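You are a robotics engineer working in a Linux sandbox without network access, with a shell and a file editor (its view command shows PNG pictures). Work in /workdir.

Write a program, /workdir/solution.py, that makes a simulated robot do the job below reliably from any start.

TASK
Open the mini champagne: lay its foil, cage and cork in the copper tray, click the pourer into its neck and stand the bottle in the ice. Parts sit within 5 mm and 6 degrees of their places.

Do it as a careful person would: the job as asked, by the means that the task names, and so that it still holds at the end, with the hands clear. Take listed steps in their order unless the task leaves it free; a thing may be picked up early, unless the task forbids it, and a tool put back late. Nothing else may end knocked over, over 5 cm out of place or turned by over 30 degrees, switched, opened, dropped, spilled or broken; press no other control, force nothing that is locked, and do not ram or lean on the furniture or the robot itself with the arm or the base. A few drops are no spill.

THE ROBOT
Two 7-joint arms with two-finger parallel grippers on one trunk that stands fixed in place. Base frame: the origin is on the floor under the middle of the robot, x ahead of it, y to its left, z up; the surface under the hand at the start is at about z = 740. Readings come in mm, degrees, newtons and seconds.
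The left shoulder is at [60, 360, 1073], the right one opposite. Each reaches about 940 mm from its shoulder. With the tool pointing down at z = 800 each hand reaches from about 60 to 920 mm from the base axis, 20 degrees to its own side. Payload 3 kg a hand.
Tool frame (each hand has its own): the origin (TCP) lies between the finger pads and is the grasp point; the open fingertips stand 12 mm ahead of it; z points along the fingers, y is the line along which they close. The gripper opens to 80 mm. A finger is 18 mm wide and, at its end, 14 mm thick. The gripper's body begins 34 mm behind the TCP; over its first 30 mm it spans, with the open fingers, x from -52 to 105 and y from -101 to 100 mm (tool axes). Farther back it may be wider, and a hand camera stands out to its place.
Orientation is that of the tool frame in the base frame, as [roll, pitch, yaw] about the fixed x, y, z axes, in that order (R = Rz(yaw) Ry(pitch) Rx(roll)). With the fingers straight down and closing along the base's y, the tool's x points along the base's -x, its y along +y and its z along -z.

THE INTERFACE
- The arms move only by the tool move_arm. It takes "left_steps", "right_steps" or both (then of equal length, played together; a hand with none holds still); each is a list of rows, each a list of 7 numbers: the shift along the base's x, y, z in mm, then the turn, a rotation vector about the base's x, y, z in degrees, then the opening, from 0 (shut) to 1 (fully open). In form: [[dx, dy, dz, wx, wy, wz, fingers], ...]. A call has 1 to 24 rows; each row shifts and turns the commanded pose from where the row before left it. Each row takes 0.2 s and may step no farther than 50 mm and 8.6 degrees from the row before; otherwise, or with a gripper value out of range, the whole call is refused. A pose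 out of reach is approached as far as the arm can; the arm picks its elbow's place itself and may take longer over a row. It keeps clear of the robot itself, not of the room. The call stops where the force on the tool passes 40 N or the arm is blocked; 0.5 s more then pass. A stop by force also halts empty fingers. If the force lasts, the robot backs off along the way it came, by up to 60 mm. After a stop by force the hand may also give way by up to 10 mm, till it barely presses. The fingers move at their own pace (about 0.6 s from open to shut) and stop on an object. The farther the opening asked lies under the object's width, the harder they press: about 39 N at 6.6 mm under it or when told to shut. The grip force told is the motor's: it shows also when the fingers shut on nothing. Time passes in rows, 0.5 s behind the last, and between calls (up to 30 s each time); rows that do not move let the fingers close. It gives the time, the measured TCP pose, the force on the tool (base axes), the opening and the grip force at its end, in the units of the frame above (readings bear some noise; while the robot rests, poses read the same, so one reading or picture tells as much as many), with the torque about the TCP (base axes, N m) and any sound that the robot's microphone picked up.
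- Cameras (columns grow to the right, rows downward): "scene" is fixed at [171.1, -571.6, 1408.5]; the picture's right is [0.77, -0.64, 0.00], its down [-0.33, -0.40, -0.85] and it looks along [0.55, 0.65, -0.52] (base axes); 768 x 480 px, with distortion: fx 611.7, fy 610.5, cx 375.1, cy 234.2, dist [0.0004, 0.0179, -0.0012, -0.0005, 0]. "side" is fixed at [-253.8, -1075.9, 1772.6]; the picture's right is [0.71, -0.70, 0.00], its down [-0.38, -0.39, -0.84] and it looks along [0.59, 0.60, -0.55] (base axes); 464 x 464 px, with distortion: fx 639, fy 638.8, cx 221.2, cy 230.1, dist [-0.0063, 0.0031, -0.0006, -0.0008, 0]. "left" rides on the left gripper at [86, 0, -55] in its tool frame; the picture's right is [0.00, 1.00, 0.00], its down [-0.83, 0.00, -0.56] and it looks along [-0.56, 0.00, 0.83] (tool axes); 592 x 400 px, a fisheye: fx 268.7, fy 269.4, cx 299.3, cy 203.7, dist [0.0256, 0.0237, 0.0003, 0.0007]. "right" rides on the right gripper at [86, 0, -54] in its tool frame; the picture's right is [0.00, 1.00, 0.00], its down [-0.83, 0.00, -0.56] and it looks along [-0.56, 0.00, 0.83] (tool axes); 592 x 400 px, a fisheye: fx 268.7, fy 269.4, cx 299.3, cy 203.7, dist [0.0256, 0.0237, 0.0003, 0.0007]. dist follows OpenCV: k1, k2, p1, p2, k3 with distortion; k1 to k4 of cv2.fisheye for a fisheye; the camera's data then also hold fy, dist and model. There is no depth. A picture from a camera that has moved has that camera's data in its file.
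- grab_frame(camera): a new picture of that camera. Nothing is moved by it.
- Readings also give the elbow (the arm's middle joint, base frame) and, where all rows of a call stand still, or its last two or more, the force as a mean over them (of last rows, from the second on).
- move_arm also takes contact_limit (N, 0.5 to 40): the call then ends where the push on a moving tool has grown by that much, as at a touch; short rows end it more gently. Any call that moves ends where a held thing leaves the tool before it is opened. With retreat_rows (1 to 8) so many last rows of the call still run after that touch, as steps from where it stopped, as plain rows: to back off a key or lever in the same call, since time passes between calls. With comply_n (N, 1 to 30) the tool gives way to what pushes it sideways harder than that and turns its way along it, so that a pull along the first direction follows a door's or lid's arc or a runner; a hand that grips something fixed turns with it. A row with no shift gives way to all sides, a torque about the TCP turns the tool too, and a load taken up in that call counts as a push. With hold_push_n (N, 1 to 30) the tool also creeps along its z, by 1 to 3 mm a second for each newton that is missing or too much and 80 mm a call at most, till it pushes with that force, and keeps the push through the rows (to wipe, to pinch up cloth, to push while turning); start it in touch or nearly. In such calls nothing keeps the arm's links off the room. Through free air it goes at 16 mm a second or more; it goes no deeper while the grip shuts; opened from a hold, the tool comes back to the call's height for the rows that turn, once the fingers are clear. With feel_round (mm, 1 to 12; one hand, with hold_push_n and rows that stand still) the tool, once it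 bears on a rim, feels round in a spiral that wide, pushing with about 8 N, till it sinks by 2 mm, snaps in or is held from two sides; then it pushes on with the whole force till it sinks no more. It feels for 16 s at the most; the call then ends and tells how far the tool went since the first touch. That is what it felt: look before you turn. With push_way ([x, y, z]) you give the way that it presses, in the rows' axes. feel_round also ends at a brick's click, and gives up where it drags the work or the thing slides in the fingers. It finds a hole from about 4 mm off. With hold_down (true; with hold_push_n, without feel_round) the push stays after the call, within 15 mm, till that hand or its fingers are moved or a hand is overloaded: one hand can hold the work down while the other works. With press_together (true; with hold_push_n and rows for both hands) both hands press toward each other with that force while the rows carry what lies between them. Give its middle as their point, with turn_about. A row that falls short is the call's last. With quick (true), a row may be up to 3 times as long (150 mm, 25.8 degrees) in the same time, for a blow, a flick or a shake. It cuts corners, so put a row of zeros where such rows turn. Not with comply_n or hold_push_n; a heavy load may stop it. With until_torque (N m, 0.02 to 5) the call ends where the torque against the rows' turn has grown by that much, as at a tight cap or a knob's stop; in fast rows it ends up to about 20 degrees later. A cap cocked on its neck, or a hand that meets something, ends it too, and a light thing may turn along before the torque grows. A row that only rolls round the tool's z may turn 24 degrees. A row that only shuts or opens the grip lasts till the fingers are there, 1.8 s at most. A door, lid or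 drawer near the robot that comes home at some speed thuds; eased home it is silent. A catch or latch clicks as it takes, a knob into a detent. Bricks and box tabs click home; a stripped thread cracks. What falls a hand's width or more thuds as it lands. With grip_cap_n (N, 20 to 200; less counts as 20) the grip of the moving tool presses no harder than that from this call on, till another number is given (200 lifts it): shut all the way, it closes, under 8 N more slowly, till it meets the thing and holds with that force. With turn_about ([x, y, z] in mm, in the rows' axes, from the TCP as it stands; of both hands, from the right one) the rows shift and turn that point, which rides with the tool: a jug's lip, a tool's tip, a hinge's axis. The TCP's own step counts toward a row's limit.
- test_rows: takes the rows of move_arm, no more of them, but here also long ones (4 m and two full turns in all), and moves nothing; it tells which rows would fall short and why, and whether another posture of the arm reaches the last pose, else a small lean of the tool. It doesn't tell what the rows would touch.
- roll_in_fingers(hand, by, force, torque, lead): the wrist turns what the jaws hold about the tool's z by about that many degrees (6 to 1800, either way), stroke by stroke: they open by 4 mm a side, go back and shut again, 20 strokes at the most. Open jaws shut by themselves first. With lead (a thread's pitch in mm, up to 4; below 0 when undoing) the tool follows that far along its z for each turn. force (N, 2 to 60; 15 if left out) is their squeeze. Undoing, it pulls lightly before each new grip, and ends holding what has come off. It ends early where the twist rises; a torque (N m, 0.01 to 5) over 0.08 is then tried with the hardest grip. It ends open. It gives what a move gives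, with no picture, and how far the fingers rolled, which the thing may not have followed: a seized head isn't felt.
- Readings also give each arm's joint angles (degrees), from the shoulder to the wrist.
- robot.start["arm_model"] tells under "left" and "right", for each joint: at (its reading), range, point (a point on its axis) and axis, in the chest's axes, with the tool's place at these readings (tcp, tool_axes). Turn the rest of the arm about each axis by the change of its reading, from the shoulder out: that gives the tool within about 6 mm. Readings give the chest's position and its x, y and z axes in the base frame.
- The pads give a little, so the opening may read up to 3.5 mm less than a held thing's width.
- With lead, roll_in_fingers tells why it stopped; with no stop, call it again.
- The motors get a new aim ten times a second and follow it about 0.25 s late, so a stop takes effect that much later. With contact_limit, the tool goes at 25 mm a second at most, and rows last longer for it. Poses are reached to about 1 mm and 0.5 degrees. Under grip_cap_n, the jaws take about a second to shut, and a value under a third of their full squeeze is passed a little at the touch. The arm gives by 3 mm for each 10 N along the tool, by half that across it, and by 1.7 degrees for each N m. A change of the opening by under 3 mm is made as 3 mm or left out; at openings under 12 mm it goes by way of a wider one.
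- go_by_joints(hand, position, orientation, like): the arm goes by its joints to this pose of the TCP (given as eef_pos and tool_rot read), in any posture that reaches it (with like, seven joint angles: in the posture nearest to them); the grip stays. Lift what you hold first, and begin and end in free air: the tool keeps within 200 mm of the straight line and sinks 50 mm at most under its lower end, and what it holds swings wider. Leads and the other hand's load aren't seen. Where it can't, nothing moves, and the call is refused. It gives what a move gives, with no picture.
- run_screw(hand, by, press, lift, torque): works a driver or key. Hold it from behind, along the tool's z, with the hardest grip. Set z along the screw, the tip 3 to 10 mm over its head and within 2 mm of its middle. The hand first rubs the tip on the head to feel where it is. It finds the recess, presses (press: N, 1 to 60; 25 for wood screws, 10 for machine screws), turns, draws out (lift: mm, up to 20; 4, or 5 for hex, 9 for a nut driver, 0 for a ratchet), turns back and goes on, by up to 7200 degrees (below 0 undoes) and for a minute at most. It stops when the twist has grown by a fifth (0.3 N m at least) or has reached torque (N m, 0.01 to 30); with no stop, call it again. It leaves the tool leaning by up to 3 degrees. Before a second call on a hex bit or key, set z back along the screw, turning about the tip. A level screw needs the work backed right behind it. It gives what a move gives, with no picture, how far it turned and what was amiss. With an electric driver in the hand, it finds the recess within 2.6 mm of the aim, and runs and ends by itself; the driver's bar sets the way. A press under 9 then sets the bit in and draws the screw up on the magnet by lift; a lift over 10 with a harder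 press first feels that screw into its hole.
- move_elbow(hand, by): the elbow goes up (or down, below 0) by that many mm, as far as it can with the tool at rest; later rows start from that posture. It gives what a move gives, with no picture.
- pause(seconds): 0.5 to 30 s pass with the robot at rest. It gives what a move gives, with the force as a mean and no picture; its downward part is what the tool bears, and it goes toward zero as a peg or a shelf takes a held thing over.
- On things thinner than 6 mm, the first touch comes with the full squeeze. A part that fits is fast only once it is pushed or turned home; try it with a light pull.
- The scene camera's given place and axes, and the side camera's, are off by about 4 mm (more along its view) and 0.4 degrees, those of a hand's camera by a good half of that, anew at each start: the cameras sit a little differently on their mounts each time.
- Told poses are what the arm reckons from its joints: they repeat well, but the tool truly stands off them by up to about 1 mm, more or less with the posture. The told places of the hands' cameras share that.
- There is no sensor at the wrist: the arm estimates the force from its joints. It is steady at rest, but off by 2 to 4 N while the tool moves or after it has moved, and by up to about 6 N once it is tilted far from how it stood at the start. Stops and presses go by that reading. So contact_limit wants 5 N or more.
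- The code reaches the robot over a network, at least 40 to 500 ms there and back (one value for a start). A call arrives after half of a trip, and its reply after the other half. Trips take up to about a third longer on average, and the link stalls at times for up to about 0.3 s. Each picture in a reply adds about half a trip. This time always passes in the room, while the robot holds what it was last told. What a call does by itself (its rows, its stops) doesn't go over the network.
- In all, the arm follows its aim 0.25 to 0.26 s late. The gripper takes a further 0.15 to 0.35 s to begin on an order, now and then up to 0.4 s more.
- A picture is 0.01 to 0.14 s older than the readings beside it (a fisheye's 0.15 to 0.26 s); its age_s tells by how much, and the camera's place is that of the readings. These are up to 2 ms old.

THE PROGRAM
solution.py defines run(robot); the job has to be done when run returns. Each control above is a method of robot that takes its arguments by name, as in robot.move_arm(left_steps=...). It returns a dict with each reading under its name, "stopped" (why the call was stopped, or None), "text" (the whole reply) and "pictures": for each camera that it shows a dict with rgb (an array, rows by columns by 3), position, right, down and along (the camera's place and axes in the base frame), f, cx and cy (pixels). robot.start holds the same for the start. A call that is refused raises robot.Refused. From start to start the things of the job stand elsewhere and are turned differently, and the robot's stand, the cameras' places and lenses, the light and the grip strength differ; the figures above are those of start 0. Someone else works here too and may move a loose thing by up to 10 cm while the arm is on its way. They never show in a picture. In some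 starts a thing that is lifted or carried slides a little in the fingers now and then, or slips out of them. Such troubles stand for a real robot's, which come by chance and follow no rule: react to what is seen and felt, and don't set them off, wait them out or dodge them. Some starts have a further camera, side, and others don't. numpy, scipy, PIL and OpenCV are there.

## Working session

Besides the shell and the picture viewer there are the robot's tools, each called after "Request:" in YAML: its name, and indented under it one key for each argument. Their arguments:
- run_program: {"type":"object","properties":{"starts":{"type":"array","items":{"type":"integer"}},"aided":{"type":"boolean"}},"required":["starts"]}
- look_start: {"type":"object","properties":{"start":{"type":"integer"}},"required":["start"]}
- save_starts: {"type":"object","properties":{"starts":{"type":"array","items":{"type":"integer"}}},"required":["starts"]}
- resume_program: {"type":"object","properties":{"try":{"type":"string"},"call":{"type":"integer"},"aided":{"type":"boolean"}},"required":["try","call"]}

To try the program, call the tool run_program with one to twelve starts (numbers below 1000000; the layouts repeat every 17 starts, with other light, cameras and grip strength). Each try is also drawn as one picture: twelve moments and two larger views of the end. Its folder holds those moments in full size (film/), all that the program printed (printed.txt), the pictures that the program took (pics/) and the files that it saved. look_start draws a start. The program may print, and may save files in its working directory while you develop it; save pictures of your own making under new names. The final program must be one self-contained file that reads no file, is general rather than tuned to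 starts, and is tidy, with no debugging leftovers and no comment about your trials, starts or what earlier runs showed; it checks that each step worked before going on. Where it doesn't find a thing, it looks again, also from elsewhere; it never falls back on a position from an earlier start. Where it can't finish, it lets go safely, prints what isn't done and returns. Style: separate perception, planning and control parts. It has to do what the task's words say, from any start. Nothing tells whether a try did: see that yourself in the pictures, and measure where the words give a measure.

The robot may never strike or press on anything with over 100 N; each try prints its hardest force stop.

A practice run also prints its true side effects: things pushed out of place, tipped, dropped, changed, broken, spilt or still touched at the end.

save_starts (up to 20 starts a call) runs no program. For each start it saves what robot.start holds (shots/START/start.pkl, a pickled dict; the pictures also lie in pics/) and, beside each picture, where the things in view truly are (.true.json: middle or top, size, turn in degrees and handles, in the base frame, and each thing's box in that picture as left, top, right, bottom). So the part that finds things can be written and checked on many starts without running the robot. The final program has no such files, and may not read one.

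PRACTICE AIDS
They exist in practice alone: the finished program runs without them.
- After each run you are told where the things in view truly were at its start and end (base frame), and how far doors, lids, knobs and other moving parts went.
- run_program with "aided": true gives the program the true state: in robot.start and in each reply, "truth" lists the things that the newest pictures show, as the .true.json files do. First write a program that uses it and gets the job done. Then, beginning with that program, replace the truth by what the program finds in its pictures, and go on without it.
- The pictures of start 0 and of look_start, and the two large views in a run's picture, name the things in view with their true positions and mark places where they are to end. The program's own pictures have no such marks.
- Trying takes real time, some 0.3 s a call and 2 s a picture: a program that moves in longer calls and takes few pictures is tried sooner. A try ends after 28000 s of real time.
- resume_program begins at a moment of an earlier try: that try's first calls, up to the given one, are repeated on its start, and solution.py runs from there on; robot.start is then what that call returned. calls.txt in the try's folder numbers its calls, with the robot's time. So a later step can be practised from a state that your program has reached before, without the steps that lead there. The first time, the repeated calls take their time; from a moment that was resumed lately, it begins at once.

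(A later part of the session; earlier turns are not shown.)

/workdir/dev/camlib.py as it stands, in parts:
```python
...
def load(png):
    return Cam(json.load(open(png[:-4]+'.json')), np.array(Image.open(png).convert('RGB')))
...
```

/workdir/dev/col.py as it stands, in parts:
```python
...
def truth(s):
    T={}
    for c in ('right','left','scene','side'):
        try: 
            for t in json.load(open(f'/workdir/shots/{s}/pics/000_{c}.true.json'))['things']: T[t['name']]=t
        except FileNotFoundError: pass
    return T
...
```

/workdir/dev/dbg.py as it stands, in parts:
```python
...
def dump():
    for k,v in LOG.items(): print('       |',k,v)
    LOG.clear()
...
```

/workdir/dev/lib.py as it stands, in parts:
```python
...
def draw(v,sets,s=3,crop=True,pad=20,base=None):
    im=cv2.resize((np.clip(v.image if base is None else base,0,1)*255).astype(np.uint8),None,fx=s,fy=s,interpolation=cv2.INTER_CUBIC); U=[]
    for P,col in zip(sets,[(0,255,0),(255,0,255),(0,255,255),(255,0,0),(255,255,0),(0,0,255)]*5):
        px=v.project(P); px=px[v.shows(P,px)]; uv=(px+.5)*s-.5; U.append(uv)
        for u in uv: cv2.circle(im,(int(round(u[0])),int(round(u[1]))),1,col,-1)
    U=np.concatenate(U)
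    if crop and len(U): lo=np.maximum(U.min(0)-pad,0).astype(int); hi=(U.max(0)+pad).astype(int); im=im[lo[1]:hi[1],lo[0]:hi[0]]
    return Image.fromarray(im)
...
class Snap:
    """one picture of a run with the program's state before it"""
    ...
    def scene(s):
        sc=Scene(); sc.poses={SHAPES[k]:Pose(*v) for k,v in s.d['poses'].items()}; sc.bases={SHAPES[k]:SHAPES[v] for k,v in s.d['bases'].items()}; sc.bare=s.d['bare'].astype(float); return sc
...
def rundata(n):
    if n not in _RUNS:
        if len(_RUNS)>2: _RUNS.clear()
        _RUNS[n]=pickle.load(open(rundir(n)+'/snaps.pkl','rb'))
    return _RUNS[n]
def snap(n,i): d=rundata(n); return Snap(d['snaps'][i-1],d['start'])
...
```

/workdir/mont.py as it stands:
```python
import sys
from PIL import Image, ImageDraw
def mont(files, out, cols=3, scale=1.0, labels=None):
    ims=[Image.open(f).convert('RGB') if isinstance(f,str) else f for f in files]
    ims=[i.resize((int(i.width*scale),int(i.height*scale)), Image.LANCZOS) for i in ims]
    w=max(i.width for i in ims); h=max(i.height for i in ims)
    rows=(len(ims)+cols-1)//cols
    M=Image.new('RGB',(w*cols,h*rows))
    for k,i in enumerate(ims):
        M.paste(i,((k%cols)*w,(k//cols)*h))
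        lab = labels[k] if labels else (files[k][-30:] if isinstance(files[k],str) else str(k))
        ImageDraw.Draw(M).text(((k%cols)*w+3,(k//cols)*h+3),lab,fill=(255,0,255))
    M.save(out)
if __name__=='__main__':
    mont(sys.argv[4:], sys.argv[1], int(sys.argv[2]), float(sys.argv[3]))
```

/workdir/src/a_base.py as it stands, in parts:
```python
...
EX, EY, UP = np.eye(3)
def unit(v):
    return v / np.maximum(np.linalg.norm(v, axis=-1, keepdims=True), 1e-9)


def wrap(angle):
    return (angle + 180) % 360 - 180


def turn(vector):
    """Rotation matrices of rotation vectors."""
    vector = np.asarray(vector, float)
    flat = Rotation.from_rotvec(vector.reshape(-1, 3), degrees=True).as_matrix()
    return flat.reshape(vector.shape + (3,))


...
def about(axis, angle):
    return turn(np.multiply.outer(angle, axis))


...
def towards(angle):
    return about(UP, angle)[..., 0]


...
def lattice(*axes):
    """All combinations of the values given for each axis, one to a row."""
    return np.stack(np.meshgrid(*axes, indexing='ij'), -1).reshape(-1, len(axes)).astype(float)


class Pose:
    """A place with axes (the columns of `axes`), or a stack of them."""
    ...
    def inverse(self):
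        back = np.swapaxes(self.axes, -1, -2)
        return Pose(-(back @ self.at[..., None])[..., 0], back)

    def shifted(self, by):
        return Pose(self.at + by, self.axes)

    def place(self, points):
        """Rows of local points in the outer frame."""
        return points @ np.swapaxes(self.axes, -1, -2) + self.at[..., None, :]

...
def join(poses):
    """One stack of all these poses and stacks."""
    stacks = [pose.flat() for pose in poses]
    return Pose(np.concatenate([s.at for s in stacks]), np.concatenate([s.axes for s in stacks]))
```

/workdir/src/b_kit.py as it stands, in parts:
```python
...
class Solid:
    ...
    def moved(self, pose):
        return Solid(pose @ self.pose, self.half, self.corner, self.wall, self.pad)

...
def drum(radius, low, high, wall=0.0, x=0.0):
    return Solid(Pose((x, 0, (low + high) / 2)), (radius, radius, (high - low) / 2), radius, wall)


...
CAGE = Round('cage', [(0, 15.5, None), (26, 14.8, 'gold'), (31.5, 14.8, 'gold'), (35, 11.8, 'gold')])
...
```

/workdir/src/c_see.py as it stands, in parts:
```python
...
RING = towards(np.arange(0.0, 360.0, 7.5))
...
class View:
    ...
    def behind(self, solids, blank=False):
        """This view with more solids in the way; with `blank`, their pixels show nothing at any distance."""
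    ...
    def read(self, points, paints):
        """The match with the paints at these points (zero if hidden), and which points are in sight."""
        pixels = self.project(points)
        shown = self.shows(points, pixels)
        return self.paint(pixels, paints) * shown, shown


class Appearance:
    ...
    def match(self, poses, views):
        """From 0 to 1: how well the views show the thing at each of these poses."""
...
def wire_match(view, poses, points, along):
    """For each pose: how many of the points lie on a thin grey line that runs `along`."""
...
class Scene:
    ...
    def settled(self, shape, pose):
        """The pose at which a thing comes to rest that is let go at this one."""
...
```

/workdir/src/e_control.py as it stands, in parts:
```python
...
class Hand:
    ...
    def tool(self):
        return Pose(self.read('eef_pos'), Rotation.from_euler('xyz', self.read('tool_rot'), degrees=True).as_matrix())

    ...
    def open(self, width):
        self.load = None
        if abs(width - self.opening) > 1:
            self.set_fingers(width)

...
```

```bash
cd /workdir; sed -n 60,150p runs/062_start159/log.txt | sed 's/ q\[[^]]*\]//' | cut -c1-170
```

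```text
  #46 101s l 1  [630.7  81.3 822.9] h110 t-90 l-0 F[-1.4 -0.2 -3.1] w61.2/0  
  #47 103s l 1  [630.5  81.6 822.9] h110 t-90 l-0 F[-2.1  0.2 -2.6] w54.9/36  
  #48 104s l 1  [630.5  81.5 822.9] h110 t-90 l-0 F[-1.3  0.3 -3. ] w54.9/36  
  #49 108s r 1  [ 540.  -390.  1079.3] h35 t-0 l-0 F[ 0.1  0.5 -0.1] w53.9/0  
    journey [14] (0.0s)
  #50 113s r 14  [642.6  73.3 992.1] h-30 t-15 l-0 F[-1.7  0.5  0.2] w53.9/0  
  #52 picture 8 right
    confirm bottle True [629.7  79.5 740.5] y-109.7 z[0. 0. 1.] ERR [-0.8  0.6  0.5] yaw -0.7 tilt 0.3/0 (0.2s)
    approach foil cost 0.6 pick [630.7  79.7 943.5] h-30 t-15 l-0 anchor tray (2.6s)
  #53 118s r 11 {'contact_limit': 7.0} [630.4  80.7 943. ] h-30 t-15 l-0 F[ 0.6 -0.1 -0.1] w53.9/0  
  #54 120s r 1 {'grip_cap_n': 20} [630.3  80.6 942.5] h-30 t-15 l0 F[1.  0.2 0. ] w33.6/21  
  #55 121s r 1 {'grip_cap_n': 20} [630.3  80.6 942.5] h-30 t-15 l0 F[ 1.  -0.2  0.1] w33.6/21  
  #56 122s r 2  [630.1  80.5 943. ] h-30 t-15 l-0 F[ 2.   0.4 -6. ] w33.6/20  
  #57 124s r 2  [629.8  80.5 944.9] h-30 t-15 l-0 F[  2.2  -0.5 -10.8] w33.6/20  
  #58 125s r 2  [630.6  81.1 953.7] h-30 t-15 l0 F[ 0.3 -1.6  0.4] w32.5/16   heard: pop
  #59 126s r 1  [630.3  80.9 951.3] h-30 t-15 l0 F[ 0.9 -0.4 -0.6] w54.2/0  
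  #60 128s r 2  [630.4  80.9 942.3] h-30 t-15 l0 F[0.9 0.7 0. ] w54.2/0  
  #61 129s r 1  [630.4  80.9 942.5] h-30 t-15 l0 F[0.8 0.8 0. ] w44.4/0  
  #62 130s r 1  [630.4  80.9 942.5] h-30 t-15 l0 F[0.9 0.8 0. ] w44.4/0  
  #63 132s r 1  [630.3  80.8 942.5] h-30 t-15 l0 F[0.3 0.1 0. ] w34.3/1  
  #64 133s r 1  [630.4  80.8 942.6] h-30 t-15 l0 F[ 0.8  0.7 -0.1] w42.3/0  
  #65 134s r 1  [630.2  80.7 942.5] h-30 t-15 l0 F[ 0.2  0.1 -0.1] w33.9/0  
  #66 136s r 1  [630.2  80.7 942.6] h-30 t-15 l0 F[ 0.5  0.6 -0.1] w42.0/0  
  #67 137s r 1  [630.1  80.6 942.5] h-30 t-15 l0 F[ 0.7  0.  -0.2] w33.9/0  
  #68 138s r 1  [630.1  80.7 942.6] h-30 t-15 l0 F[ 0.8  0.5 -0.1] w40.9/0  
  #69 139s r 1  [630.1  80.7 942.5] h-30 t-15 l0 F[ 0.8  0.5 -0.2] w40.9/0  
  #70 142s r 1  [630.   80.5 942.6] h-30 t-15 l-0 F[ 0.6 -0.1  0. ] w33.6/2  
  #71 143s r 1  [630.   80.6 942.6] h-30 t-15 l-0 F[ 0.9  0.5 -0.1] w41.6/0  
  #72 144s r 1  [630.   80.5 942.5] h-30 t-15 l-0 F[ 1.  -0.1  0.1] w33.6/1  
  #73 146s r 1  [629.9  80.5 942.5] h-30 t-15 l-0 F[1.  0.6 0. ] w40.6/0  
  #74 147s r 1  [629.9  80.5 942.5] h-30 t-15 l-0 F[ 1.3  0.7 -0.1] w33.6/4  
  #75 148s r 1  [629.9  80.5 942.6] h-30 t-15 l-0 F[1.1 0.6 0. ] w33.6/3  
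  #76 152s r 14  [ 630.2   80.5 1007. ] h-30 t-15 l-0 F[-0.3 -0.2 -0.9] w33.2/1  
    delivery 14 (0.2s)
  #77 156s r 14  [ 802.4 -189.3  876.6] h-61 t-15 l-0 F[-0.1  0.4  0.3] w33.2/2  
  #79 picture 9 right
    confirm tray True [ 783.5 -140.1  740. ] y-110.9 z[0. 0. 1.] ERR [ -0.5  -0.1 -48. ] yaw 0.1 tilt 0.0/0 (0.1s)
    carry [ 802. -190.  777.] h-61 t-15 l-0 (0.4s)
  #80 162s r 16 {'contact_limit': 7.0} [ 802.8 -189.7  798.5] h-61 t-15 l-0 F[-0.8 -0.4  2. ] w33.2/3  
    !! foil SLID in right by [  3.9   0.2 -14.9] now [ 803. -191.  765.] yaw -139.0 tilt 0
  #81 166s r 19 {'contact_limit': 5} [ 802.6 -189.7  776.1] h-61 t-15 l0 F[-0.8 -0.8  0.4] w33.2/2  
    lower -0.9 (0.0s)
  #82 168s r 1  [ 802.6 -189.7  776. ] h-61 t-15 l0 F[-0.3 -0.7 -0.7] w54.2/0  
  #83 169s r 5  [ 809.1 -201.1  824.3] h-61 t-15 l0 F[-1.2  0.   0.2] w54.2/0  
  #85 picture 10 right
    confirm foil True [ 803.2 -191.2  744. ] y-140.7 z[ 0. -0.  1.] ERR [ 0.2 -0.2  0. ] yaw -1.7 tilt 0.0/0 (0.2s)
    misplacement foil 1.6 views 1 (0.0s)
    label_is_clear False (0.0s)
    journey [4, 'J', 2] (0.2s)
  #86 174s r 4  [ 810.2 -200.9  960. ] h-61 t-15 l0 F[-2.  -0.7 -1.2] w54.2/0  
  #87 177s r J  [529.7 -40.1 960.2] h50 t25 l-0 F[ 1.5  0.1 -0.7] w54.2/0 dq2 
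  #88 178s r 2  [528.7 -39.7 910.8] h50 t25 l0 F[1.  0.6 0.8] w54.2/0  
  #90 picture 11 right
    confirm bottle True [630.9  78.3 740.7] y-110.7 z[-0.  0.  1.] ERR [-0.3 -0.5  0.7] yaw -0.7 tilt 0.2/0 (0.2s)
    label_is_clear True (0.0s)
    label_is_clear True (0.0s)
  #91 184s r 1  [528.7 -39.9 911.2] h50 t25 l0 F[0.6 0.  0.3] w49.3/0  
  #92 185s r 1  [528.7 -39.9 911.2] h50 t25 l0 F[0.6 0.  0.3] w46.2/0  
  #93 186s r 1  [528.7 -39.9 911.2] h50 t25 l0 F[0.6 0.1 0.3] w46.2/0  
    journey [7] (0.0s)
  #94 188s r 7  [629.9  78.3 994.6] h69 t-0 l-0 F[0.6 0.6 0.7] w46.2/0  
  #96 picture 12 right
    confirm bottle True [630.5  78.4 740.7] y-110.7 z[-0.  0.  1.] ERR [-0.7 -0.3  0.7] yaw -0.7 tilt 0.2/0 (0.3s)
    approach cage cost 0.5 pick [630.   79.1 944.7] h69 t-0 l-0 anchor tray (3.5s)
  #97 191s r 1  [630.7  79.  995.2] h70 t0 l-0 F[ 0.  -0.1  0.8] w46.2/0  
  #98 194s r 11 {'contact_limit': 7.0} [629.6  79.4 944.4] h70 t-1 l0 F[-0.7  0.9  0.5] w46.2/0  
  #99 196s r 1 {'grip_cap_n': 200} [629.6  79.3 944.8] h69 t-0 l-0 F[1.5 0.  3. ] w29.0/36  
  #100 197s r 1 {'grip_cap_n': 200} [629.6  79.3 944.8] h69 t-0 l-0 F[1.6 0.  3. ] w29.0/36  
    !! bottle SLID in left by [16.9 -0.3 -0.3] now [631.  79. 852.] yaw -110.0 tilt 0
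  #101 201s r 13  [ 629.7   79.5 1000.4] h69 t-1 l-0 F[-0.1 -0.1 -1.3] w29.0/36   heard: pop
    delivery 14 (0.2s)
  #102 205s r 14  [ 773.5 -237.   873.2] h69 t0 l-0 F[ 0.2 -0.9  0.4] w29.0/36  
  #104 picture 13 right
    confirm tray True [ 783.4 -140.3  740. ] y-111.0 z[0. 0. 1.] ERR [ -0.6  -0.3 -48. ] yaw 0.0 tilt 0.0/0 (0.1s)
  #106 picture 14 right
    twist 2.0 err 0.9
  #107 209s r 1  [ 772.3 -238.4  872.6] h67 t0 l0 F[ 0.6  0.1 -0.2] w29.0/36  
    carry [ 772.7 -237.9  773. ] h67 t-0 l0 (0.5s)
  #108 213s r 16 {'contact_limit': 7.0} [ 772.6 -238.9  795. ] h67 t-0 l-0 F[ 2.4 -0.1  0.6] w29.0/36  
  #109 218s r 20 {'contact_limit': 5} [ 772.2 -238.2  773.8] h67 t-0 l-0 F[0.7 0.5 0.7] w29.0/36  stopped in row 20 (right hand): the force on the tool changed by as much
    lower 0.8 (0.0s)
  #110 220s r 1  [ 772.3 -238.3  773.6] h67 t-0 l-0 F[0.6 0.6 0.8] w46.9/0  
  #112 picture 15 right
    twist 0.0 err 1.0
  #113 223s r 5  [ 772.  -238.4  823.9] h67 t-0 l-0 F[-0.5 -0.9 -0.9] w46.9/0  
  #115 picture 16 right
    confirm cage True [ 771.5 -238.1  744. ] y-111.0 z[0. 0. 1.] ERR [-0.5 -0.1  0.5] yaw 1.0 tilt 0.0/0 (0.1s)
    misplacement cage 0.8 views 1 (0.0s)
    FORCED AGAIN True
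    journey [1] (0.0s)
  #116 227s r 1  [ 772.2 -237.6  822.3] h69 t-0 l0 F[-0.7 -0.6 -0.9] w46.9/0  
```

```bash
cd /workdir; grep -H "bottle SLID" runs/0[4-6]*/log.txt | cut -c1-130 | sed 's/runs.//; s/.log.txt://' | awk '{print}' | head -70; ls runs/*/log.txt | wc -l
```

```text
040_start112    !! bottle SLID in left by [ 0.9 -1.7 -0.6] now [581. 118. 836.] yaw 135.0 tilt 3
040_start113    !! bottle SLID in right by [-1.8  0.7 -3.4] now [772. -15. 862.] yaw -95.0 tilt 0
048_start122    !! bottle SLID in right by [-1.9  0.5  0.7] now [803. -54. 957.] yaw -170.0 tilt 1
055_start135    !! bottle SLID in left by [ 5.3 -0.3 -1. ] now [581. 131. 840.] yaw 90.0 tilt 0
060_start112    !! bottle SLID in right by [-3.3  0.5  0.4] now [ 626. -180.  953.] yaw -69.0 tilt 1
060_start112    !! bottle SLID in right by [-1.7 -1.   0.5] now [717. -88. 952.] yaw -67.0 tilt 1
060_start112    !! bottle SLID in right by [-2.9 -0.6  0.9] now [717. -87. 894.] yaw -61.0 tilt 2
060_start112    !! bottle SLID in right by [-5.8  0.2  2.4] now [ 625. -180.  942.] yaw -59.0 tilt 1
060_start112    !! bottle SLID in right by [-3.8  0.1  1.2] now [ 625. -180.  937.] yaw -59.0 tilt 1
060_start138    !! bottle SLID in left by [-0.3  2.5 -0.8] now [577. 127. 835.] yaw 40.0 tilt 0
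060_start138    !! bottle SLID in left by [ 0.  -3.9  0.1] now [580. 129. 835.] yaw 41.0 tilt 1
062_start156    !! bottle SLID in right by [-17.2   1.8 -21.3] now [806. -48. 929.] yaw -169.0 tilt 3
062_start156    !! bottle SLID in right by [-1.9  0.1 -3. ] now [806. -53. 851.] yaw -168.0 tilt 0
062_start159    !! bottle SLID in left by [16.9 -0.3 -0.3] now [631.  79. 852.] yaw -110.0 tilt 0
95
```

```bash
cd /workdir; grep -n "approach bottle" runs/062_start156/log.txt | tail -1; tail -60 runs/062_start156/log.txt | sed 's/ q\[[^]]*\]//' | cut -c1-170 | grep -v "^ *File\|^  *\^\|journey"
```

```text
360:    approach bottle cost 0.7 pick [579.8 132.  905.8] h-85 t-60 l-0 anchor tray (1.8s)
    confirm tray True [750.9 -58.5 740. ] y-175.6 z[0. 0. 1.] ERR [ -0.1   0.5 -48. ] yaw 0.4 tilt 0.0/0 (0.1s)
  #286 566s r 1  [ 806.1  -55.6 1025.9] h-95 t-60 l-0 F[ 0.1  1.8 -3.2] w26.4/39  
  #287 567s r 1  [ 804.9  -53.7 1027.7] h-96 t-60 l0 F[-0.7  1.9 -2.5] w26.4/39  
    carry [805.7 -54.2 922. ] h-96 t-60 l0 (0.4s)
    !! bottle SLID in right by [-1.9  0.1 -3. ] now [806. -53. 851.] yaw -168.0 tilt 0
  #288 571s r 17 {'contact_limit': 7.0} [805.9 -53.7 949.1] h-95 t-60 l0 F[ 0.2  1.5 -1.8] w26.3/39  stopped in row 17 (right hand): the force on the tool changed by as m
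    lower 27.1 (0.0s)
  #289 573s r 3 {'contact_limit': 7.0} [806.  -53.9 963.4] h-95 t-60 l0 F[-0.5  0.6 -3.4] w26.3/39  
    delivery raised NoWay('there is no clear way to put down the bottle') (0.1s)
    carry raised NoWay('there is no clear way to put down the bottle') (0.1s)
    delivery raised NoWay('there is no clear way to put down the bottle') (1.6s)
    carry raised NoWay('there is no clear way to put down the bottle') (1.6s)
    delivery raised NoWay('there is no clear way to put down the bottle') (1.8s)
    carry raised NoWay('there is no clear way to put down the bottle') (1.8s)
    delivery raised NoWay('there is no clear way to put down the bottle') (1.6s)
    carry raised NoWay('there is no clear way to put down the bottle') (1.6s)
    delivery raised NoWay('there is no clear way to put down the bottle') (1.5s)
    carry raised NoWay('there is no clear way to put down the bottle') (1.5s)
Traceback (most recent call last):
<run_path>.NoWay: there is no clear way to put down the bottle

    delivery raised NoWay('there is no clear way to put down the bottle') (1.6s)
    carry raised NoWay('there is no clear way to put down the bottle') (1.6s)
  #290 584s r 24 {'contact_limit': 7.0} [805.5 -53.3 948.9] h-95 t-60 l0 F[ 2.   1.5 -1.6] w26.2/39  stopped in row 11 (right hand): the force on the tool changed by as m
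  #291 586s r 1  [805.5 -53.2 949.1] h-95 t-60 l0 F[1.5 1.2 1.2] w54.2/0  
  #292 588s r 6  [ 799.3 -114.8  983.2] h-95 t-60 l0 F[-0.1  2.1  2.3] w54.2/0  
  #293 589s r 3  [ 719.1 -114.4  984. ] h-96 t-60 l0 F[1.  2.9 1.3] w54.2/0  
  #294 590s l 3  [576.6 151.1 868.9] h120 t-90 l0 F[-3.   0.9  0.9] w80.0/0  
SCORE foil 0.8/z765/t0 cage 0.4/z761/t0 cork 1.4/z761/t180 bottle 3.3/z851/t0 yaws -1 9 pourer z962
```

```bash
cd /workdir; sed -n 355,385p runs/062_start156/log.txt | sed 's/ q\[[^]]*\]//' | cut -c1-170; echo; grep -H "SLID" runs/0[3-6]*/log.txt | awk -F'[][]' '{split($2,a," "); d=sqrt(a[1]^2+a[2]^2+a[3]^2); if (d>5) print substr($1,6,14), substr($1,30,32), d}' | head -60
```

```text
    journey [30] (0.2s)
  #270 540s r 24  [554.7  77.6 981.5] h-67 t-43 l0 F[-0.6  2.3  1.6] w53.6/0  
  #271 542s r 8  [583.7  70.5 940.6] h-85 t-60 l-0 F[-1.3  2.9  1.2] w53.6/0  
  #273 picture 49 right
    confirm bottle True [579.7 131.3 739.8] y-165.3 z[0. 0. 1.] ERR [-0.3 -0.3 -0.2] yaw -0.3 tilt 0.2/0 (0.3s)
    approach bottle cost 0.7 pick [579.8 132.  905.8] h-85 t-60 l-0 anchor tray (1.8s)
  #274 545s r 1  [584.7  71.4 940.8] h-85 t-60 l-0 F[-0.3  1.4  1.4] w53.6/0  
  #275 548s r 15 {'contact_limit': 7.0} [580.6 131.6 905.8] h-85 t-60 l-0 F[-0.3  2.3  2.8] w53.6/0  
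  #276 550s r 1 {'grip_cap_n': 200} [580.5 131.8 906. ] h-85 t-60 l-0 F[-0.4  2.3  2.5] w28.6/39  
  #277 551s r 1 {'grip_cap_n': 200} [580.5 131.8 906. ] h-85 t-60 l-0 F[-0.4  2.2  2.5] w28.6/39  
  #278 554s r 9  [579.8 131.8 932.8] h-85 t-60 l0 F[-1.6  0.6  4.4] w26.2/39  
    delivery 12 (0.1s)
  #279 558s r 12  [ 806.3  -53.9 1026. ] h-96 t-60 l-0 F[ 0.   2.4 -4.5] w26.4/39  
  #281 picture 50 right
  #282 561s r 4  [ 805.8 -184.3 1025.8] h-96 t-60 l-0 F[-1.1  1.2 -4.4] w26.5/39  
  #284 picture 51 right
    !! bottle SLID in right by [-17.2   1.8 -21.3] now [806. -48. 929.] yaw -169.0 tilt 3
  #285 564s r 4  [ 806.1  -53.5 1026.1] h-95 t-60 l-0 F[-1.2  1.8 -3.5] w26.4/38  
    confirm tray True [750.9 -58.5 740. ] y-175.6 z[0. 0. 1.] ERR [ -0.1   0.5 -48. ] yaw 0.4 tilt 0.0/0 (0.1s)
  #286 566s r 1  [ 806.1  -55.6 1025.9] h-95 t-60 l-0 F[ 0.1  1.8 -3.2] w26.4/39  
  #287 567s r 1  [ 804.9  -53.7 1027.7] h-96 t-60 l0 F[-0.7  1.9 -2.5] w26.4/39  
    carry [805.7 -54.2 922. ] h-96 t-60 l0 (0.4s)
    !! bottle SLID in right by [-1.9  0.1 -3. ] now [806. -53. 851.] yaw -168.0 tilt 0
  #288 571s r 17 {'contact_limit': 7.0} [805.9 -53.7 949.1] h-95 t-60 l0 F[ 0.2  1.5 -1.8] w26.3/39  stopped in row 17 (right hand): the force on the tool changed by as m
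    lower 27.1 (0.0s)
  #289 573s r 3 {'contact_limit': 7.0} [806.  -53.9 963.4] h-95 t-60 l0 F[-0.5  0.6 -3.4] w26.3/39  
    delivery raised NoWay('there is no clear way to put down the bottle') (0.1s)
    carry raised NoWay('there is no clear way to put down the bottle') (0.1s)
    delivery raised NoWay('there is no clear way to put down the bottle') (1.6s)
    carry raised NoWay('there is no clear way to put down the bottle') (1.6s)
    delivery raised NoWay('there is no clear way to put down the bottle') (1.8s)

055_start135/l  !! bottle SLID in left by  5.40185
060_start112/l  !! bottle SLID in right by  6.28013
060_start112/l  !! pourer SLID in right by  6.26578
062_start156/l  !! bottle SLID in right by  27.4367
062_start159/l  !! foil SLID in right by  15.4032
062_start159/l  !! bottle SLID in left by  16.9053
```

```bash
cd /workdir; cat > /tmp/w.py <<'E'
import glob,re
for f in sorted(glob.glob('runs/0[4-6]*/log.txt')):
    L=open(f).read().split('\n'); out=[]
    for i,l in enumerate(L):
        if 'approach bottle cost' in l:
            ws=[];side=None
            for m in L[i+1:i+60]:
                g=re.match(r'  #\d+ \d+s (\w) \w+ .*w([\d.]+)/(\d+)',m)
                if g:
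                    if int(g[3])>5: ws.append(float(g[2])); side=g[1]
                    elif ws: break
            if len(ws)>3: out.append(f"{side} {ws[1]}>{ws[2]-ws[1]:+.1f}>{min(ws)-ws[1]:+.1f}")
    if out: print(f[5:17],' | '.join(out))
E
python /tmp/w.py | cut -c1-120
```

```text
050_start111 l 55.5>+0.0>+0.0 | r 28.5>+0.0>+0.0 | r 29.4>+0.0>+0.0
050_start113 l 54.7>+0.0>+0.0 | r 28.9>+0.0>-0.2
050_start116 l 54.7>-3.4>-4.3 | r 29.2>+0.0>-29.2 | r 29.2>+0.0>+0.0 | r 29.2>+0.0>-0.4
050_start122 l 54.4>+0.0>+0.0
050_start128 l 55.8>+0.0>+0.0 | r 29.0>+0.0>+0.0
050_start129 l 55.8>+0.0>+0.0 | r 29.0>+0.0>+0.0 | r 28.4>+0.0>+0.0 | r 29.0>+0.0>+0.0
050_start130 l 54.6>+0.0>+0.0
050_start131 l 54.5>+0.0>+0.0 | r 29.0>+0.0>-0.4
055_start116 l 54.7>+0.0>-0.6 | r 29.2>+0.0>+0.0 | r 29.4>+0.0>+0.0
055_start122 l 54.2>+0.0>+0.0 | r 28.6>+0.0>-0.5
055_start130 l 54.6>+0.0>-0.4 | r 29.6>+0.0>-0.2
055_start132 l 54.3>+0.0>+0.0 | r 29.2>+0.0>+0.0
055_start133 l 54.8>+0.0>+0.0 | r 29.2>+0.0>+0.0 | r 29.2>+0.0>-0.4
055_start134 l 55.1>+0.0>+0.0 | r 28.9>+0.0>-0.7
055_start135 l 55.8>+0.0>+0.0 | r 28.7>+0.0>-0.3
055_start136 l 55.7>+0.0>+0.0 | r 29.1>+0.0>+0.0 | r 28.8>+0.0>-0.3 | r 29.1>+0.0>+0.0
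057_start137 l 55.0>-5.4>-6.6
057_start138 l 54.7>+0.0>+0.0
057_start139 l 55.0>+0.0>+0.0 | r 29.0>+0.0>+0.0
057_start142 l 54.2>-2.2>-2.2 | l 55.0>+0.0>+0.0
057_start144 l 55.4>+0.0>+0.0
057_start146 l 55.7>+0.0>+0.0 | r 28.8>+0.0>+0.0 | r 29.3>+0.0>+0.0
058_start136 l 55.7>+0.0>+0.0
058_start137 l 54.5>+0.0>-0.4
058_start138 l 54.7>+0.0>-5.9
058_start139 l 55.2>+0.0>+0.0
058_start142 l 54.2>+0.0>+0.0
058_start144 l 55.4>+0.0>+0.0
058_start146 l 55.7>+0.0>+0.0
058_start147 l 55.0>+0.0>-0.1
060_start112 l 55.8>+0.0>+0.0 | r 28.5>+0.0>+0.0 | r 29.2>+0.0>-1.9
060_start136 l 55.7>+0.0>+0.0
060_start138 l 54.7>+0.0>+0.0 | r 29.1>+0.0>+0.0
060_start142 l 54.2>+0.0>-0.2 | r 29.2>+0.0>-0.2
060_start144 l 55.4>+0.0>+0.0 | r 28.6>+0.0>+0.0 | r 28.9>+0.0>+0.0 | r 28.3>+0.0>+0.0 | r 28.6>+0.0>+0.0
060_start147 l 55.0>+0.0>+0.0
061_start154 l 54.3>+0.0>-0.2 | r 28.9>+0.0>+0.0 | r 29.4>+0.0>+0.0 | r 28.6>+0.0>+0.0
061_start156 l 54.3>+0.0>+0.0 | r 29.2>+0.0>-0.3
061_start157 l 54.6>+0.0>+0.0 | r 29.3>+0.0>+0.0 | r 28.6>+0.0>+0.0 | r 28.6>+0.0>+0.0
061_start160 l 55.4>+0.0>+0.0 | r 29.0>+0.0>+0.0 | r 28.7>+0.0>+0.0
061_start165 l 54.7>+0.0>+0.0 | r 28.9>+0.0>-0.2
061_start166 l 54.3>+0.0>+0.0 | r 29.1>+0.0>+0.0
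061_start168 l 54.8>+0.0>+0.0 | r 28.9>+0.0>+0.0 | r 28.5>+0.0>-0.4
062_start156 l 54.1>+0.0>+0.0 | r 28.6>-2.4>-2.4
062_start158 l 54.6>+0.0>+0.0 | r 29.1>+0.0>+0.0
062_start159 l 54.9>-1.0>-1.7 | l 54.9>+0.0>+0.0
062_start162 l 55.8>+0.0>+0.0 | r 29.6>+0.0>+0.0
062_start163 l 55.8>+0.0>+0.0 | r 28.9>+0.0>+0.0 | r 29.2>+0.0>+0.0
062_start164 l 54.7>+0.0>+0.0 | r 29.3>+0.0>+0.0
062_start167 l 54.0>+0.0>+0.0 | r 29.2>+0.0>+0.0 | r 29.2>+0.0>+0.0
062_start175 l 55.8>+0.0>+0.0 | r 29.4>+0.0>+0.0
```

```bash
cd /workdir; cat > /tmp/w.py <<'E'
import glob,re
for f in sorted(glob.glob('runs/06[12]*/log.txt')):
    L=open(f).read().split('\n'); out=[]; t=None; w=None; pic=None
    for l in L:
        g=re.match(r'  #\d+ \d+s r .* t(-?\d+) l(-?\d+) .*w([\d.]+)/(\d+)',l)
        if g: t=int(g[1]); w=int(g[4])
        g=re.match(r'  #\d+ picture (\d+)',l)
        if g: pic=g[1]
        g=re.match(r'    twist (\S+) err (\S+)',l)
        if g: out.append(f"{pic}{'H' if w>5 else 'o'}t{t}:{float(g[1]):.0f}/{float(g[2]):.0f}")
    print(f[5:8],f[14:17],' '.join(out))
E
python /tmp/w.py
```

```text
061 154 15Ht-15:-4/1 17Ht-15:0/1
061 156 15Ht0:6/1 17Ht0:-1/0
061 157 23Ht-8:1/1
061 158 
061 160 21Ht23:0/2
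061 165 21Ht-8:-12/3 23Ht-7:0/3
061 166 16Ht-8:5/1 18Ht-7:0/1
061 168 15Ht-15:19/0 17Ht-15:-1/0
062 156 15Ht-15:-12/-1 17Ht-15:1/-0 18ot-15:4/4 24Ht-15:-3/0 25ot-15:5/5 31Ht-15:-5/-0 34Ht-15:1/1 35ot-15:-2/-1
062 158 14Ht-15:-4/-1 17Ht-15:0/-1 18ot-15:1/1 23Ht-15:-2/-1 24ot-15:2/1 29Ht-15:-2/-1 30ot-15:3/3
062 159 14Ht0:2/1 15ot0:0/1 19Ht0:-2/-1 20ot0:1/-0 24Ht15:-2/-2 25ot15:9/7 31Ht-15:-6/-0 33Ht-15:-1/-1 34ot-15:21/20 40Ht-30:-21/-1 42Ht-30:1/-0 43ot-30:-2/-2 49Ht-30:0/-1 50ot-30:0/-2 56Ht-30:0/-2 57ot-30:-1/-3 63Ht-30:0/-2 64ot-30:-5/-7 70Ht-30:-1/-9 71ot-30:23/14 77Ht-38:1/16 78ot-38:-16/0
062 162 17Ht-8:1/2 18ot-8:-1/1 23Ht-23:-1/0 24ot-23:-4/2 30Ht-15:1/3 31ot-15:-1/1
062 163 14Ht-15:-3/-2 15ot-15:2/1 19Ht-15:-1/0 20ot-14:0/-0 24Ht-15:0/-0 25ot-15:0/0
062 164 13Ht0:-2/-1 14ot0:1/-0 18Ht-38:13/12 20Ht-37:10/22 22Ht-38:-6/16 24Ht-37:-1/15 25ot-38:-13/1 31Ht22:-3/-2 32ot22:5/3 38Ht-30:-3/-0 39ot-30:5/5 45Ht-30:-6/-0 47Ht-30:-1/-2 48ot-30:-4/-6 54Ht-37:0/-5 55ot-38:28/23 61Ht-30:-23/-0 63Ht-30:0/-1 64ot-30:-1/-2
062 167 17Ht-15:3/1 18ot-15:-3/-2 22Ht-30:-2/-4 23ot-30:0/-4 27Ht-15:4/0 29Ht-15:0/0 30ot-15:-2/-2
062 175 13Ht-15:0/0 14ot-15:-3/-2 18Ht-15:1/-2 19ot-15:8/7 25Ht-15:-7/-0 27Ht-15:1/1 28ot-15:1/2
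```

```bash
cd /workdir/dev; export OMP_NUM_THREADS=1 OPENBLAS_NUM_THREADS=1; cat > v_.py <<'E'
from lib import *
ims=[]
for st,i in ((159,34),(159,71),(159,25),(175,19),(164,18),(164,20),(164,55),(156,25)):
    s=snap((62,st),i); t=s.truth['cage']
    p=s.tool@s.held
    tp=Pose(np.array(t['centre'])-17.5*UP,about(UP,t['yaw']))
    print(st,i,p.at-tp.at,wrap(p.yaw-t['yaw']),t.get('tilt'))
    legs=(15.2*towards(np.arange(46.0,360,90))[:,None]+np.outer(np.linspace(3,29,4),UP)).reshape(-1,3)
    im=draw(s.view,[tp.place(legs),tp.place(15.2*RING[::6]+.7*UP)],s=4,pad=60)
    ims.append(im)
mont(ims,'/workdir/view/a.png',4,1)
E
python v_.py
```

```text
159 34 [-0.09 -0.06  0.7 ] -1.248450295581904 0
159 71 [0.15 0.06 0.3 ] -8.749998599764695 0
159 25 [-0.58  0.66  0.4 ] -2.0223871512561686 0
175 19 [ 1.05 -0.65  1.  ] -1.4258747187026586 0
164 18 [-0.14  0.37 -0.2 ] -0.9217424407896715 0
164 20 [-0.49  0.55 -0.2 ] 11.999904996427858 1
164 55 [-0.64  1.69  0.6 ] -5.239106216751168 0
156 25 [-0.21 -0.55  0.2 ] 0.2741359521302229 0
```

View /workdir/view/a.png

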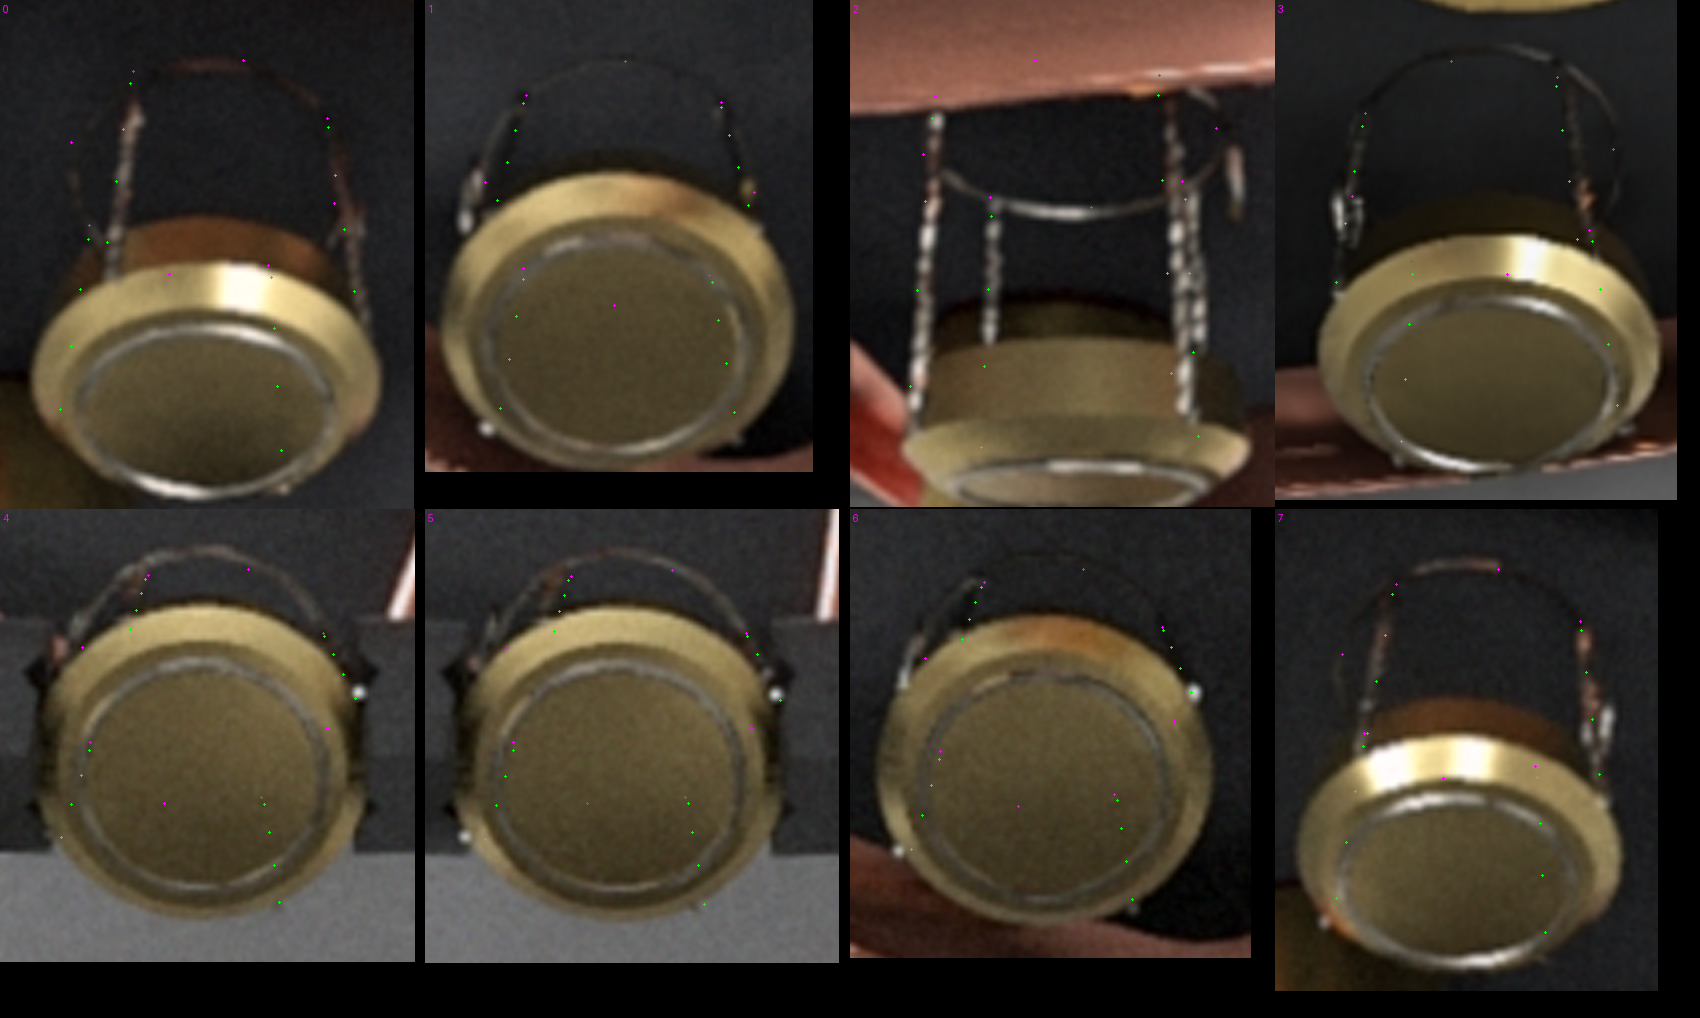

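```bash
cd /workdir/dev; export OMP_NUM_THREADS=1 OPENBLAS_NUM_THREADS=1; cat > k1.py <<'E'
from lib import *
import re
D=[]
for f in sorted(glob.glob('/workdir/runs/06[12]*/log.txt')):
    run=(int(f[14:17]),int(f[23:26])); t=w=pic=None
    for l in open(f):
        g=re.match(r'  #\d+ \d+s r .* t(-?\d+) l(-?\d+) .*w([\d.]+)/(\d+)',l)
        if g: t=int(g[1]); w=int(g[4])
        g=re.match(r'  #\d+ picture (\d+)',l)
        if g: pic=int(g[1])
        if l.startswith('    twist') and 'err' in l:
            d=rundata(run); D.append((run,pic,w>5,t,d['snaps'][pic-1],d['start']))
pickle.dump(D,open('/tmp/cages.pkl','wb')); print(len(D))
E
python k1.py
cat > k2.py <<'E'
from lib import *
D=pickle.load(open('/tmp/cages.pkl','rb'))
def curve(pose,view,stand):
    around, crown, twists = np.cross(UP, RING), Pose(34.5 * UP), np.arange(-40.0, 40.1)
    if stand:
        poses = pose.shifted(lattice(*[np.arange(-2.5,2.6,0.25)]*2,[0]))
        pose = poses[(wire_match(view, poses, 10.5 * RING + crown.at, around)+wire_match(view.behind([drum(14, 24, 35).moved(pose)]), poses, 15.2 * RING + 0.7 * UP, around)).argmax()]
        view = view.behind([drum(14, 24, 35).moved(pose)])
    else:
        ways = np.stack([unit(np.cross(pose.z, view.eye - pose.at)), pose.z])
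        poses = pose.shifted(lattice(np.arange(-2, 2.1, 0.25), np.arange(-12, 5, 0.4)) @ ways)
        pose = poses[wire_match(view, poses, 10.5 * RING + crown.at, around).argmax()]
        view = view.behind([drum(14, 24, 35).moved(pose)])
        poses = pose @ crown @ Pose(axes=turn(lattice(*[np.arange(-12, 12.1, 0.75)] * 2, [0]))) @ crown.inverse()
        pose = poses[wire_match(view, poses, 15.2 * RING + 0.7 * UP, around).argmax()]
    legs = 15.2 * towards(np.arange(46.0, 360, 90))[:, None] + np.outer(np.linspace(3, 29, 20), UP)
    return twists, gaussian_filter1d(wire_match(view, pose @ Pose(axes=about(UP, twists)), legs.reshape(-1, 3), UP),1)
for run,pic,held,t,d,st in D:
    if held: continue
    s=Snap(d,st); sc=s.scene(); p=sc.settled(CAGE,s.tool@s.held); e=wrap(p.yaw-s.truth['cage']['yaw']); p=p@Pose(axes=about(UP,-e))
    out=[]
    for stand in (0,1):
        tw,m=curve(p,s.view,stand); k=m.argmax(); out.append(f"{tw[k]:4.0f} peak {m[k]:4.1f} at0 {m[40]:4.1f} at±10 {m[30]:4.1f} {m[50]:4.1f}")
    print(run[1],pic,t,' | '.join(out))
E
python k2.py
```

```text
94
156 18 -15    3 peak 28.0 at0 13.0 at±10  4.8  8.9 |    2 peak 32.2 at0 23.4 at±10  3.7  4.0
156 25 -15    6 peak 16.1 at0  4.9 at±10  2.8 13.7 |    1 peak 23.8 at0 21.2 at±10  4.9  4.7
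156 35 -15   -1 peak 19.4 at0 18.5 at±10 10.6  5.4 |    3 peak 23.4 at0 14.9 at±10  5.0  4.2
158 18 -15    1 peak 22.5 at0 20.8 at±10  5.6  7.5 |    2 peak 20.3 at0 17.7 at±10  7.1  6.9
158 24 -15    9 peak 20.9 at0  8.9 at±10  7.8 18.8 |    1 peak 22.2 at0 20.4 at±10  8.7  4.9
158 30 -15    2 peak 22.9 at0 17.9 at±10  4.8  7.2 |    1 peak 25.0 at0 24.2 at±10 10.8  3.9
159 15 0    1 peak 35.7 at0 34.9 at±10 12.8 12.5 |   -2 peak 25.3 at0 22.9 at±10  8.8  9.2
159 20 0    0 peak 35.6 at0 35.6 at±10 14.7  6.0 |   -3 peak 26.1 at0 21.9 at±10 11.9  5.1
159 25 15    7 peak 23.2 at0 15.0 at±10  7.6 15.6 |   -3 peak 24.2 at0 10.7 at±10 16.0 22.0
159 34 -15   24 peak 11.9 at0  2.7 at±10  2.3  7.0 |    0 peak 26.5 at0 26.5 at±10  9.5  4.8
159 43 -30   -2 peak 16.3 at0 11.0 at±10 10.3  6.0 |   -1 peak 13.3 at0 12.4 at±10  6.9  5.3
159 50 -30   -2 peak 13.3 at0  8.9 at±10  7.9  6.3 |   -1 peak 14.2 at0 13.4 at±10  7.6  9.2
159 57 -30   29 peak 14.6 at0  9.9 at±10  8.4  6.3 |   29 peak 14.5 at0  9.7 at±10  8.9  6.4
159 64 -30   -7 peak 13.5 at0  4.2 at±10  7.7  8.1 |   -1 peak 14.3 at0 13.6 at±10  2.9  6.1
159 71 -30   18 peak 16.2 at0  6.4 at±10  8.8  7.3 |   23 peak 14.1 at0 11.1 at±10  6.5  2.9
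159 78 -38    0 peak 21.9 at0 21.9 at±10  8.5 14.6 |    1 peak 16.0 at0 15.6 at±10  4.8  6.4
162 18 -8    1 peak 18.8 at0 18.3 at±10  8.8  7.8 |    1 peak 17.5 at0 13.9 at±10  9.2  7.7
162 24 -23    2 peak 20.5 at0 12.8 at±10  4.1 10.2 |    2 peak 21.9 at0 17.4 at±10  4.1  7.5
162 31 -15    1 peak 18.3 at0 18.2 at±10  6.1 10.5 |    3 peak 15.7 at0  9.7 at±10  9.9  5.9
163 15 -15    6 peak 15.6 at0  7.8 at±10  1.5 10.1 |    0 peak 21.5 at0 21.5 at±10  6.9  6.6
163 20 -14    0 peak 23.2 at0 23.2 at±10  3.7  5.4 |    0 peak 25.4 at0 25.4 at±10  3.9  5.6
163 25 -15    0 peak 24.2 at0 24.2 at±10  5.2  7.8 |    0 peak 22.7 at0 22.7 at±10  5.0  7.0
164 14 0   -1 peak 40.6 at0 39.4 at±10 15.5 11.4 |    0 peak 30.3 at0 30.3 at±10  9.8 10.9
164 25 -38   -5 peak 13.9 at0  8.9 at±10  8.1 12.3 |   -1 peak 17.3 at0 15.4 at±10  9.0  9.5
164 32 22    4 peak 24.1 at0  8.9 at±10  9.6 18.6 |   40 peak 25.3 at0  6.1 at±10 10.5 23.7
164 39 -30    5 peak 18.0 at0 12.5 at±10 10.0 11.6 |    0 peak 15.5 at0 15.5 at±10  8.7 11.2
164 48 -30   -6 peak 21.4 at0  9.0 at±10 12.3  7.2 |   -1 peak 17.6 at0 14.5 at±10 13.3  9.2
164 55 -38   15 peak 14.6 at0 12.1 at±10  4.5 12.1 |   -1 peak 19.0 at0 18.6 at±10 15.4 12.8
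164 64 -30    5 peak 18.6 at0 11.6 at±10  8.4 10.9 |   -1 peak 18.5 at0 16.9 at±10 12.7  7.7
167 18 -15   -2 peak 23.8 at0 17.7 at±10  7.4  9.0 |    0 peak 28.7 at0 28.7 at±10  8.6  9.5
167 23 -30   -3 peak 21.2 at0 18.3 at±10  9.8 10.4 |   -2 peak 22.9 at0 20.2 at±10 12.3 10.9
167 30 -15   -2 peak 23.1 at0 15.4 at±10  7.6  2.5 |   -2 peak 22.9 at0 18.6 at±10  8.4  5.0
175 14 -15   -2 peak 16.3 at0 12.2 at±10  6.8  4.2 |   -1 peak 15.7 at0 14.0 at±10  7.3  4.6
175 19 -15    6 peak 14.6 at0 11.7 at±10  4.2 14.6 |    6 peak 14.9 at0 11.2 at±10  3.4 11.0
175 28 -15    1 peak 24.8 at0 21.6 at±10  3.8  4.5 |   -1 peak 23.1 at0 21.9 at±10 13.5  4.8
```

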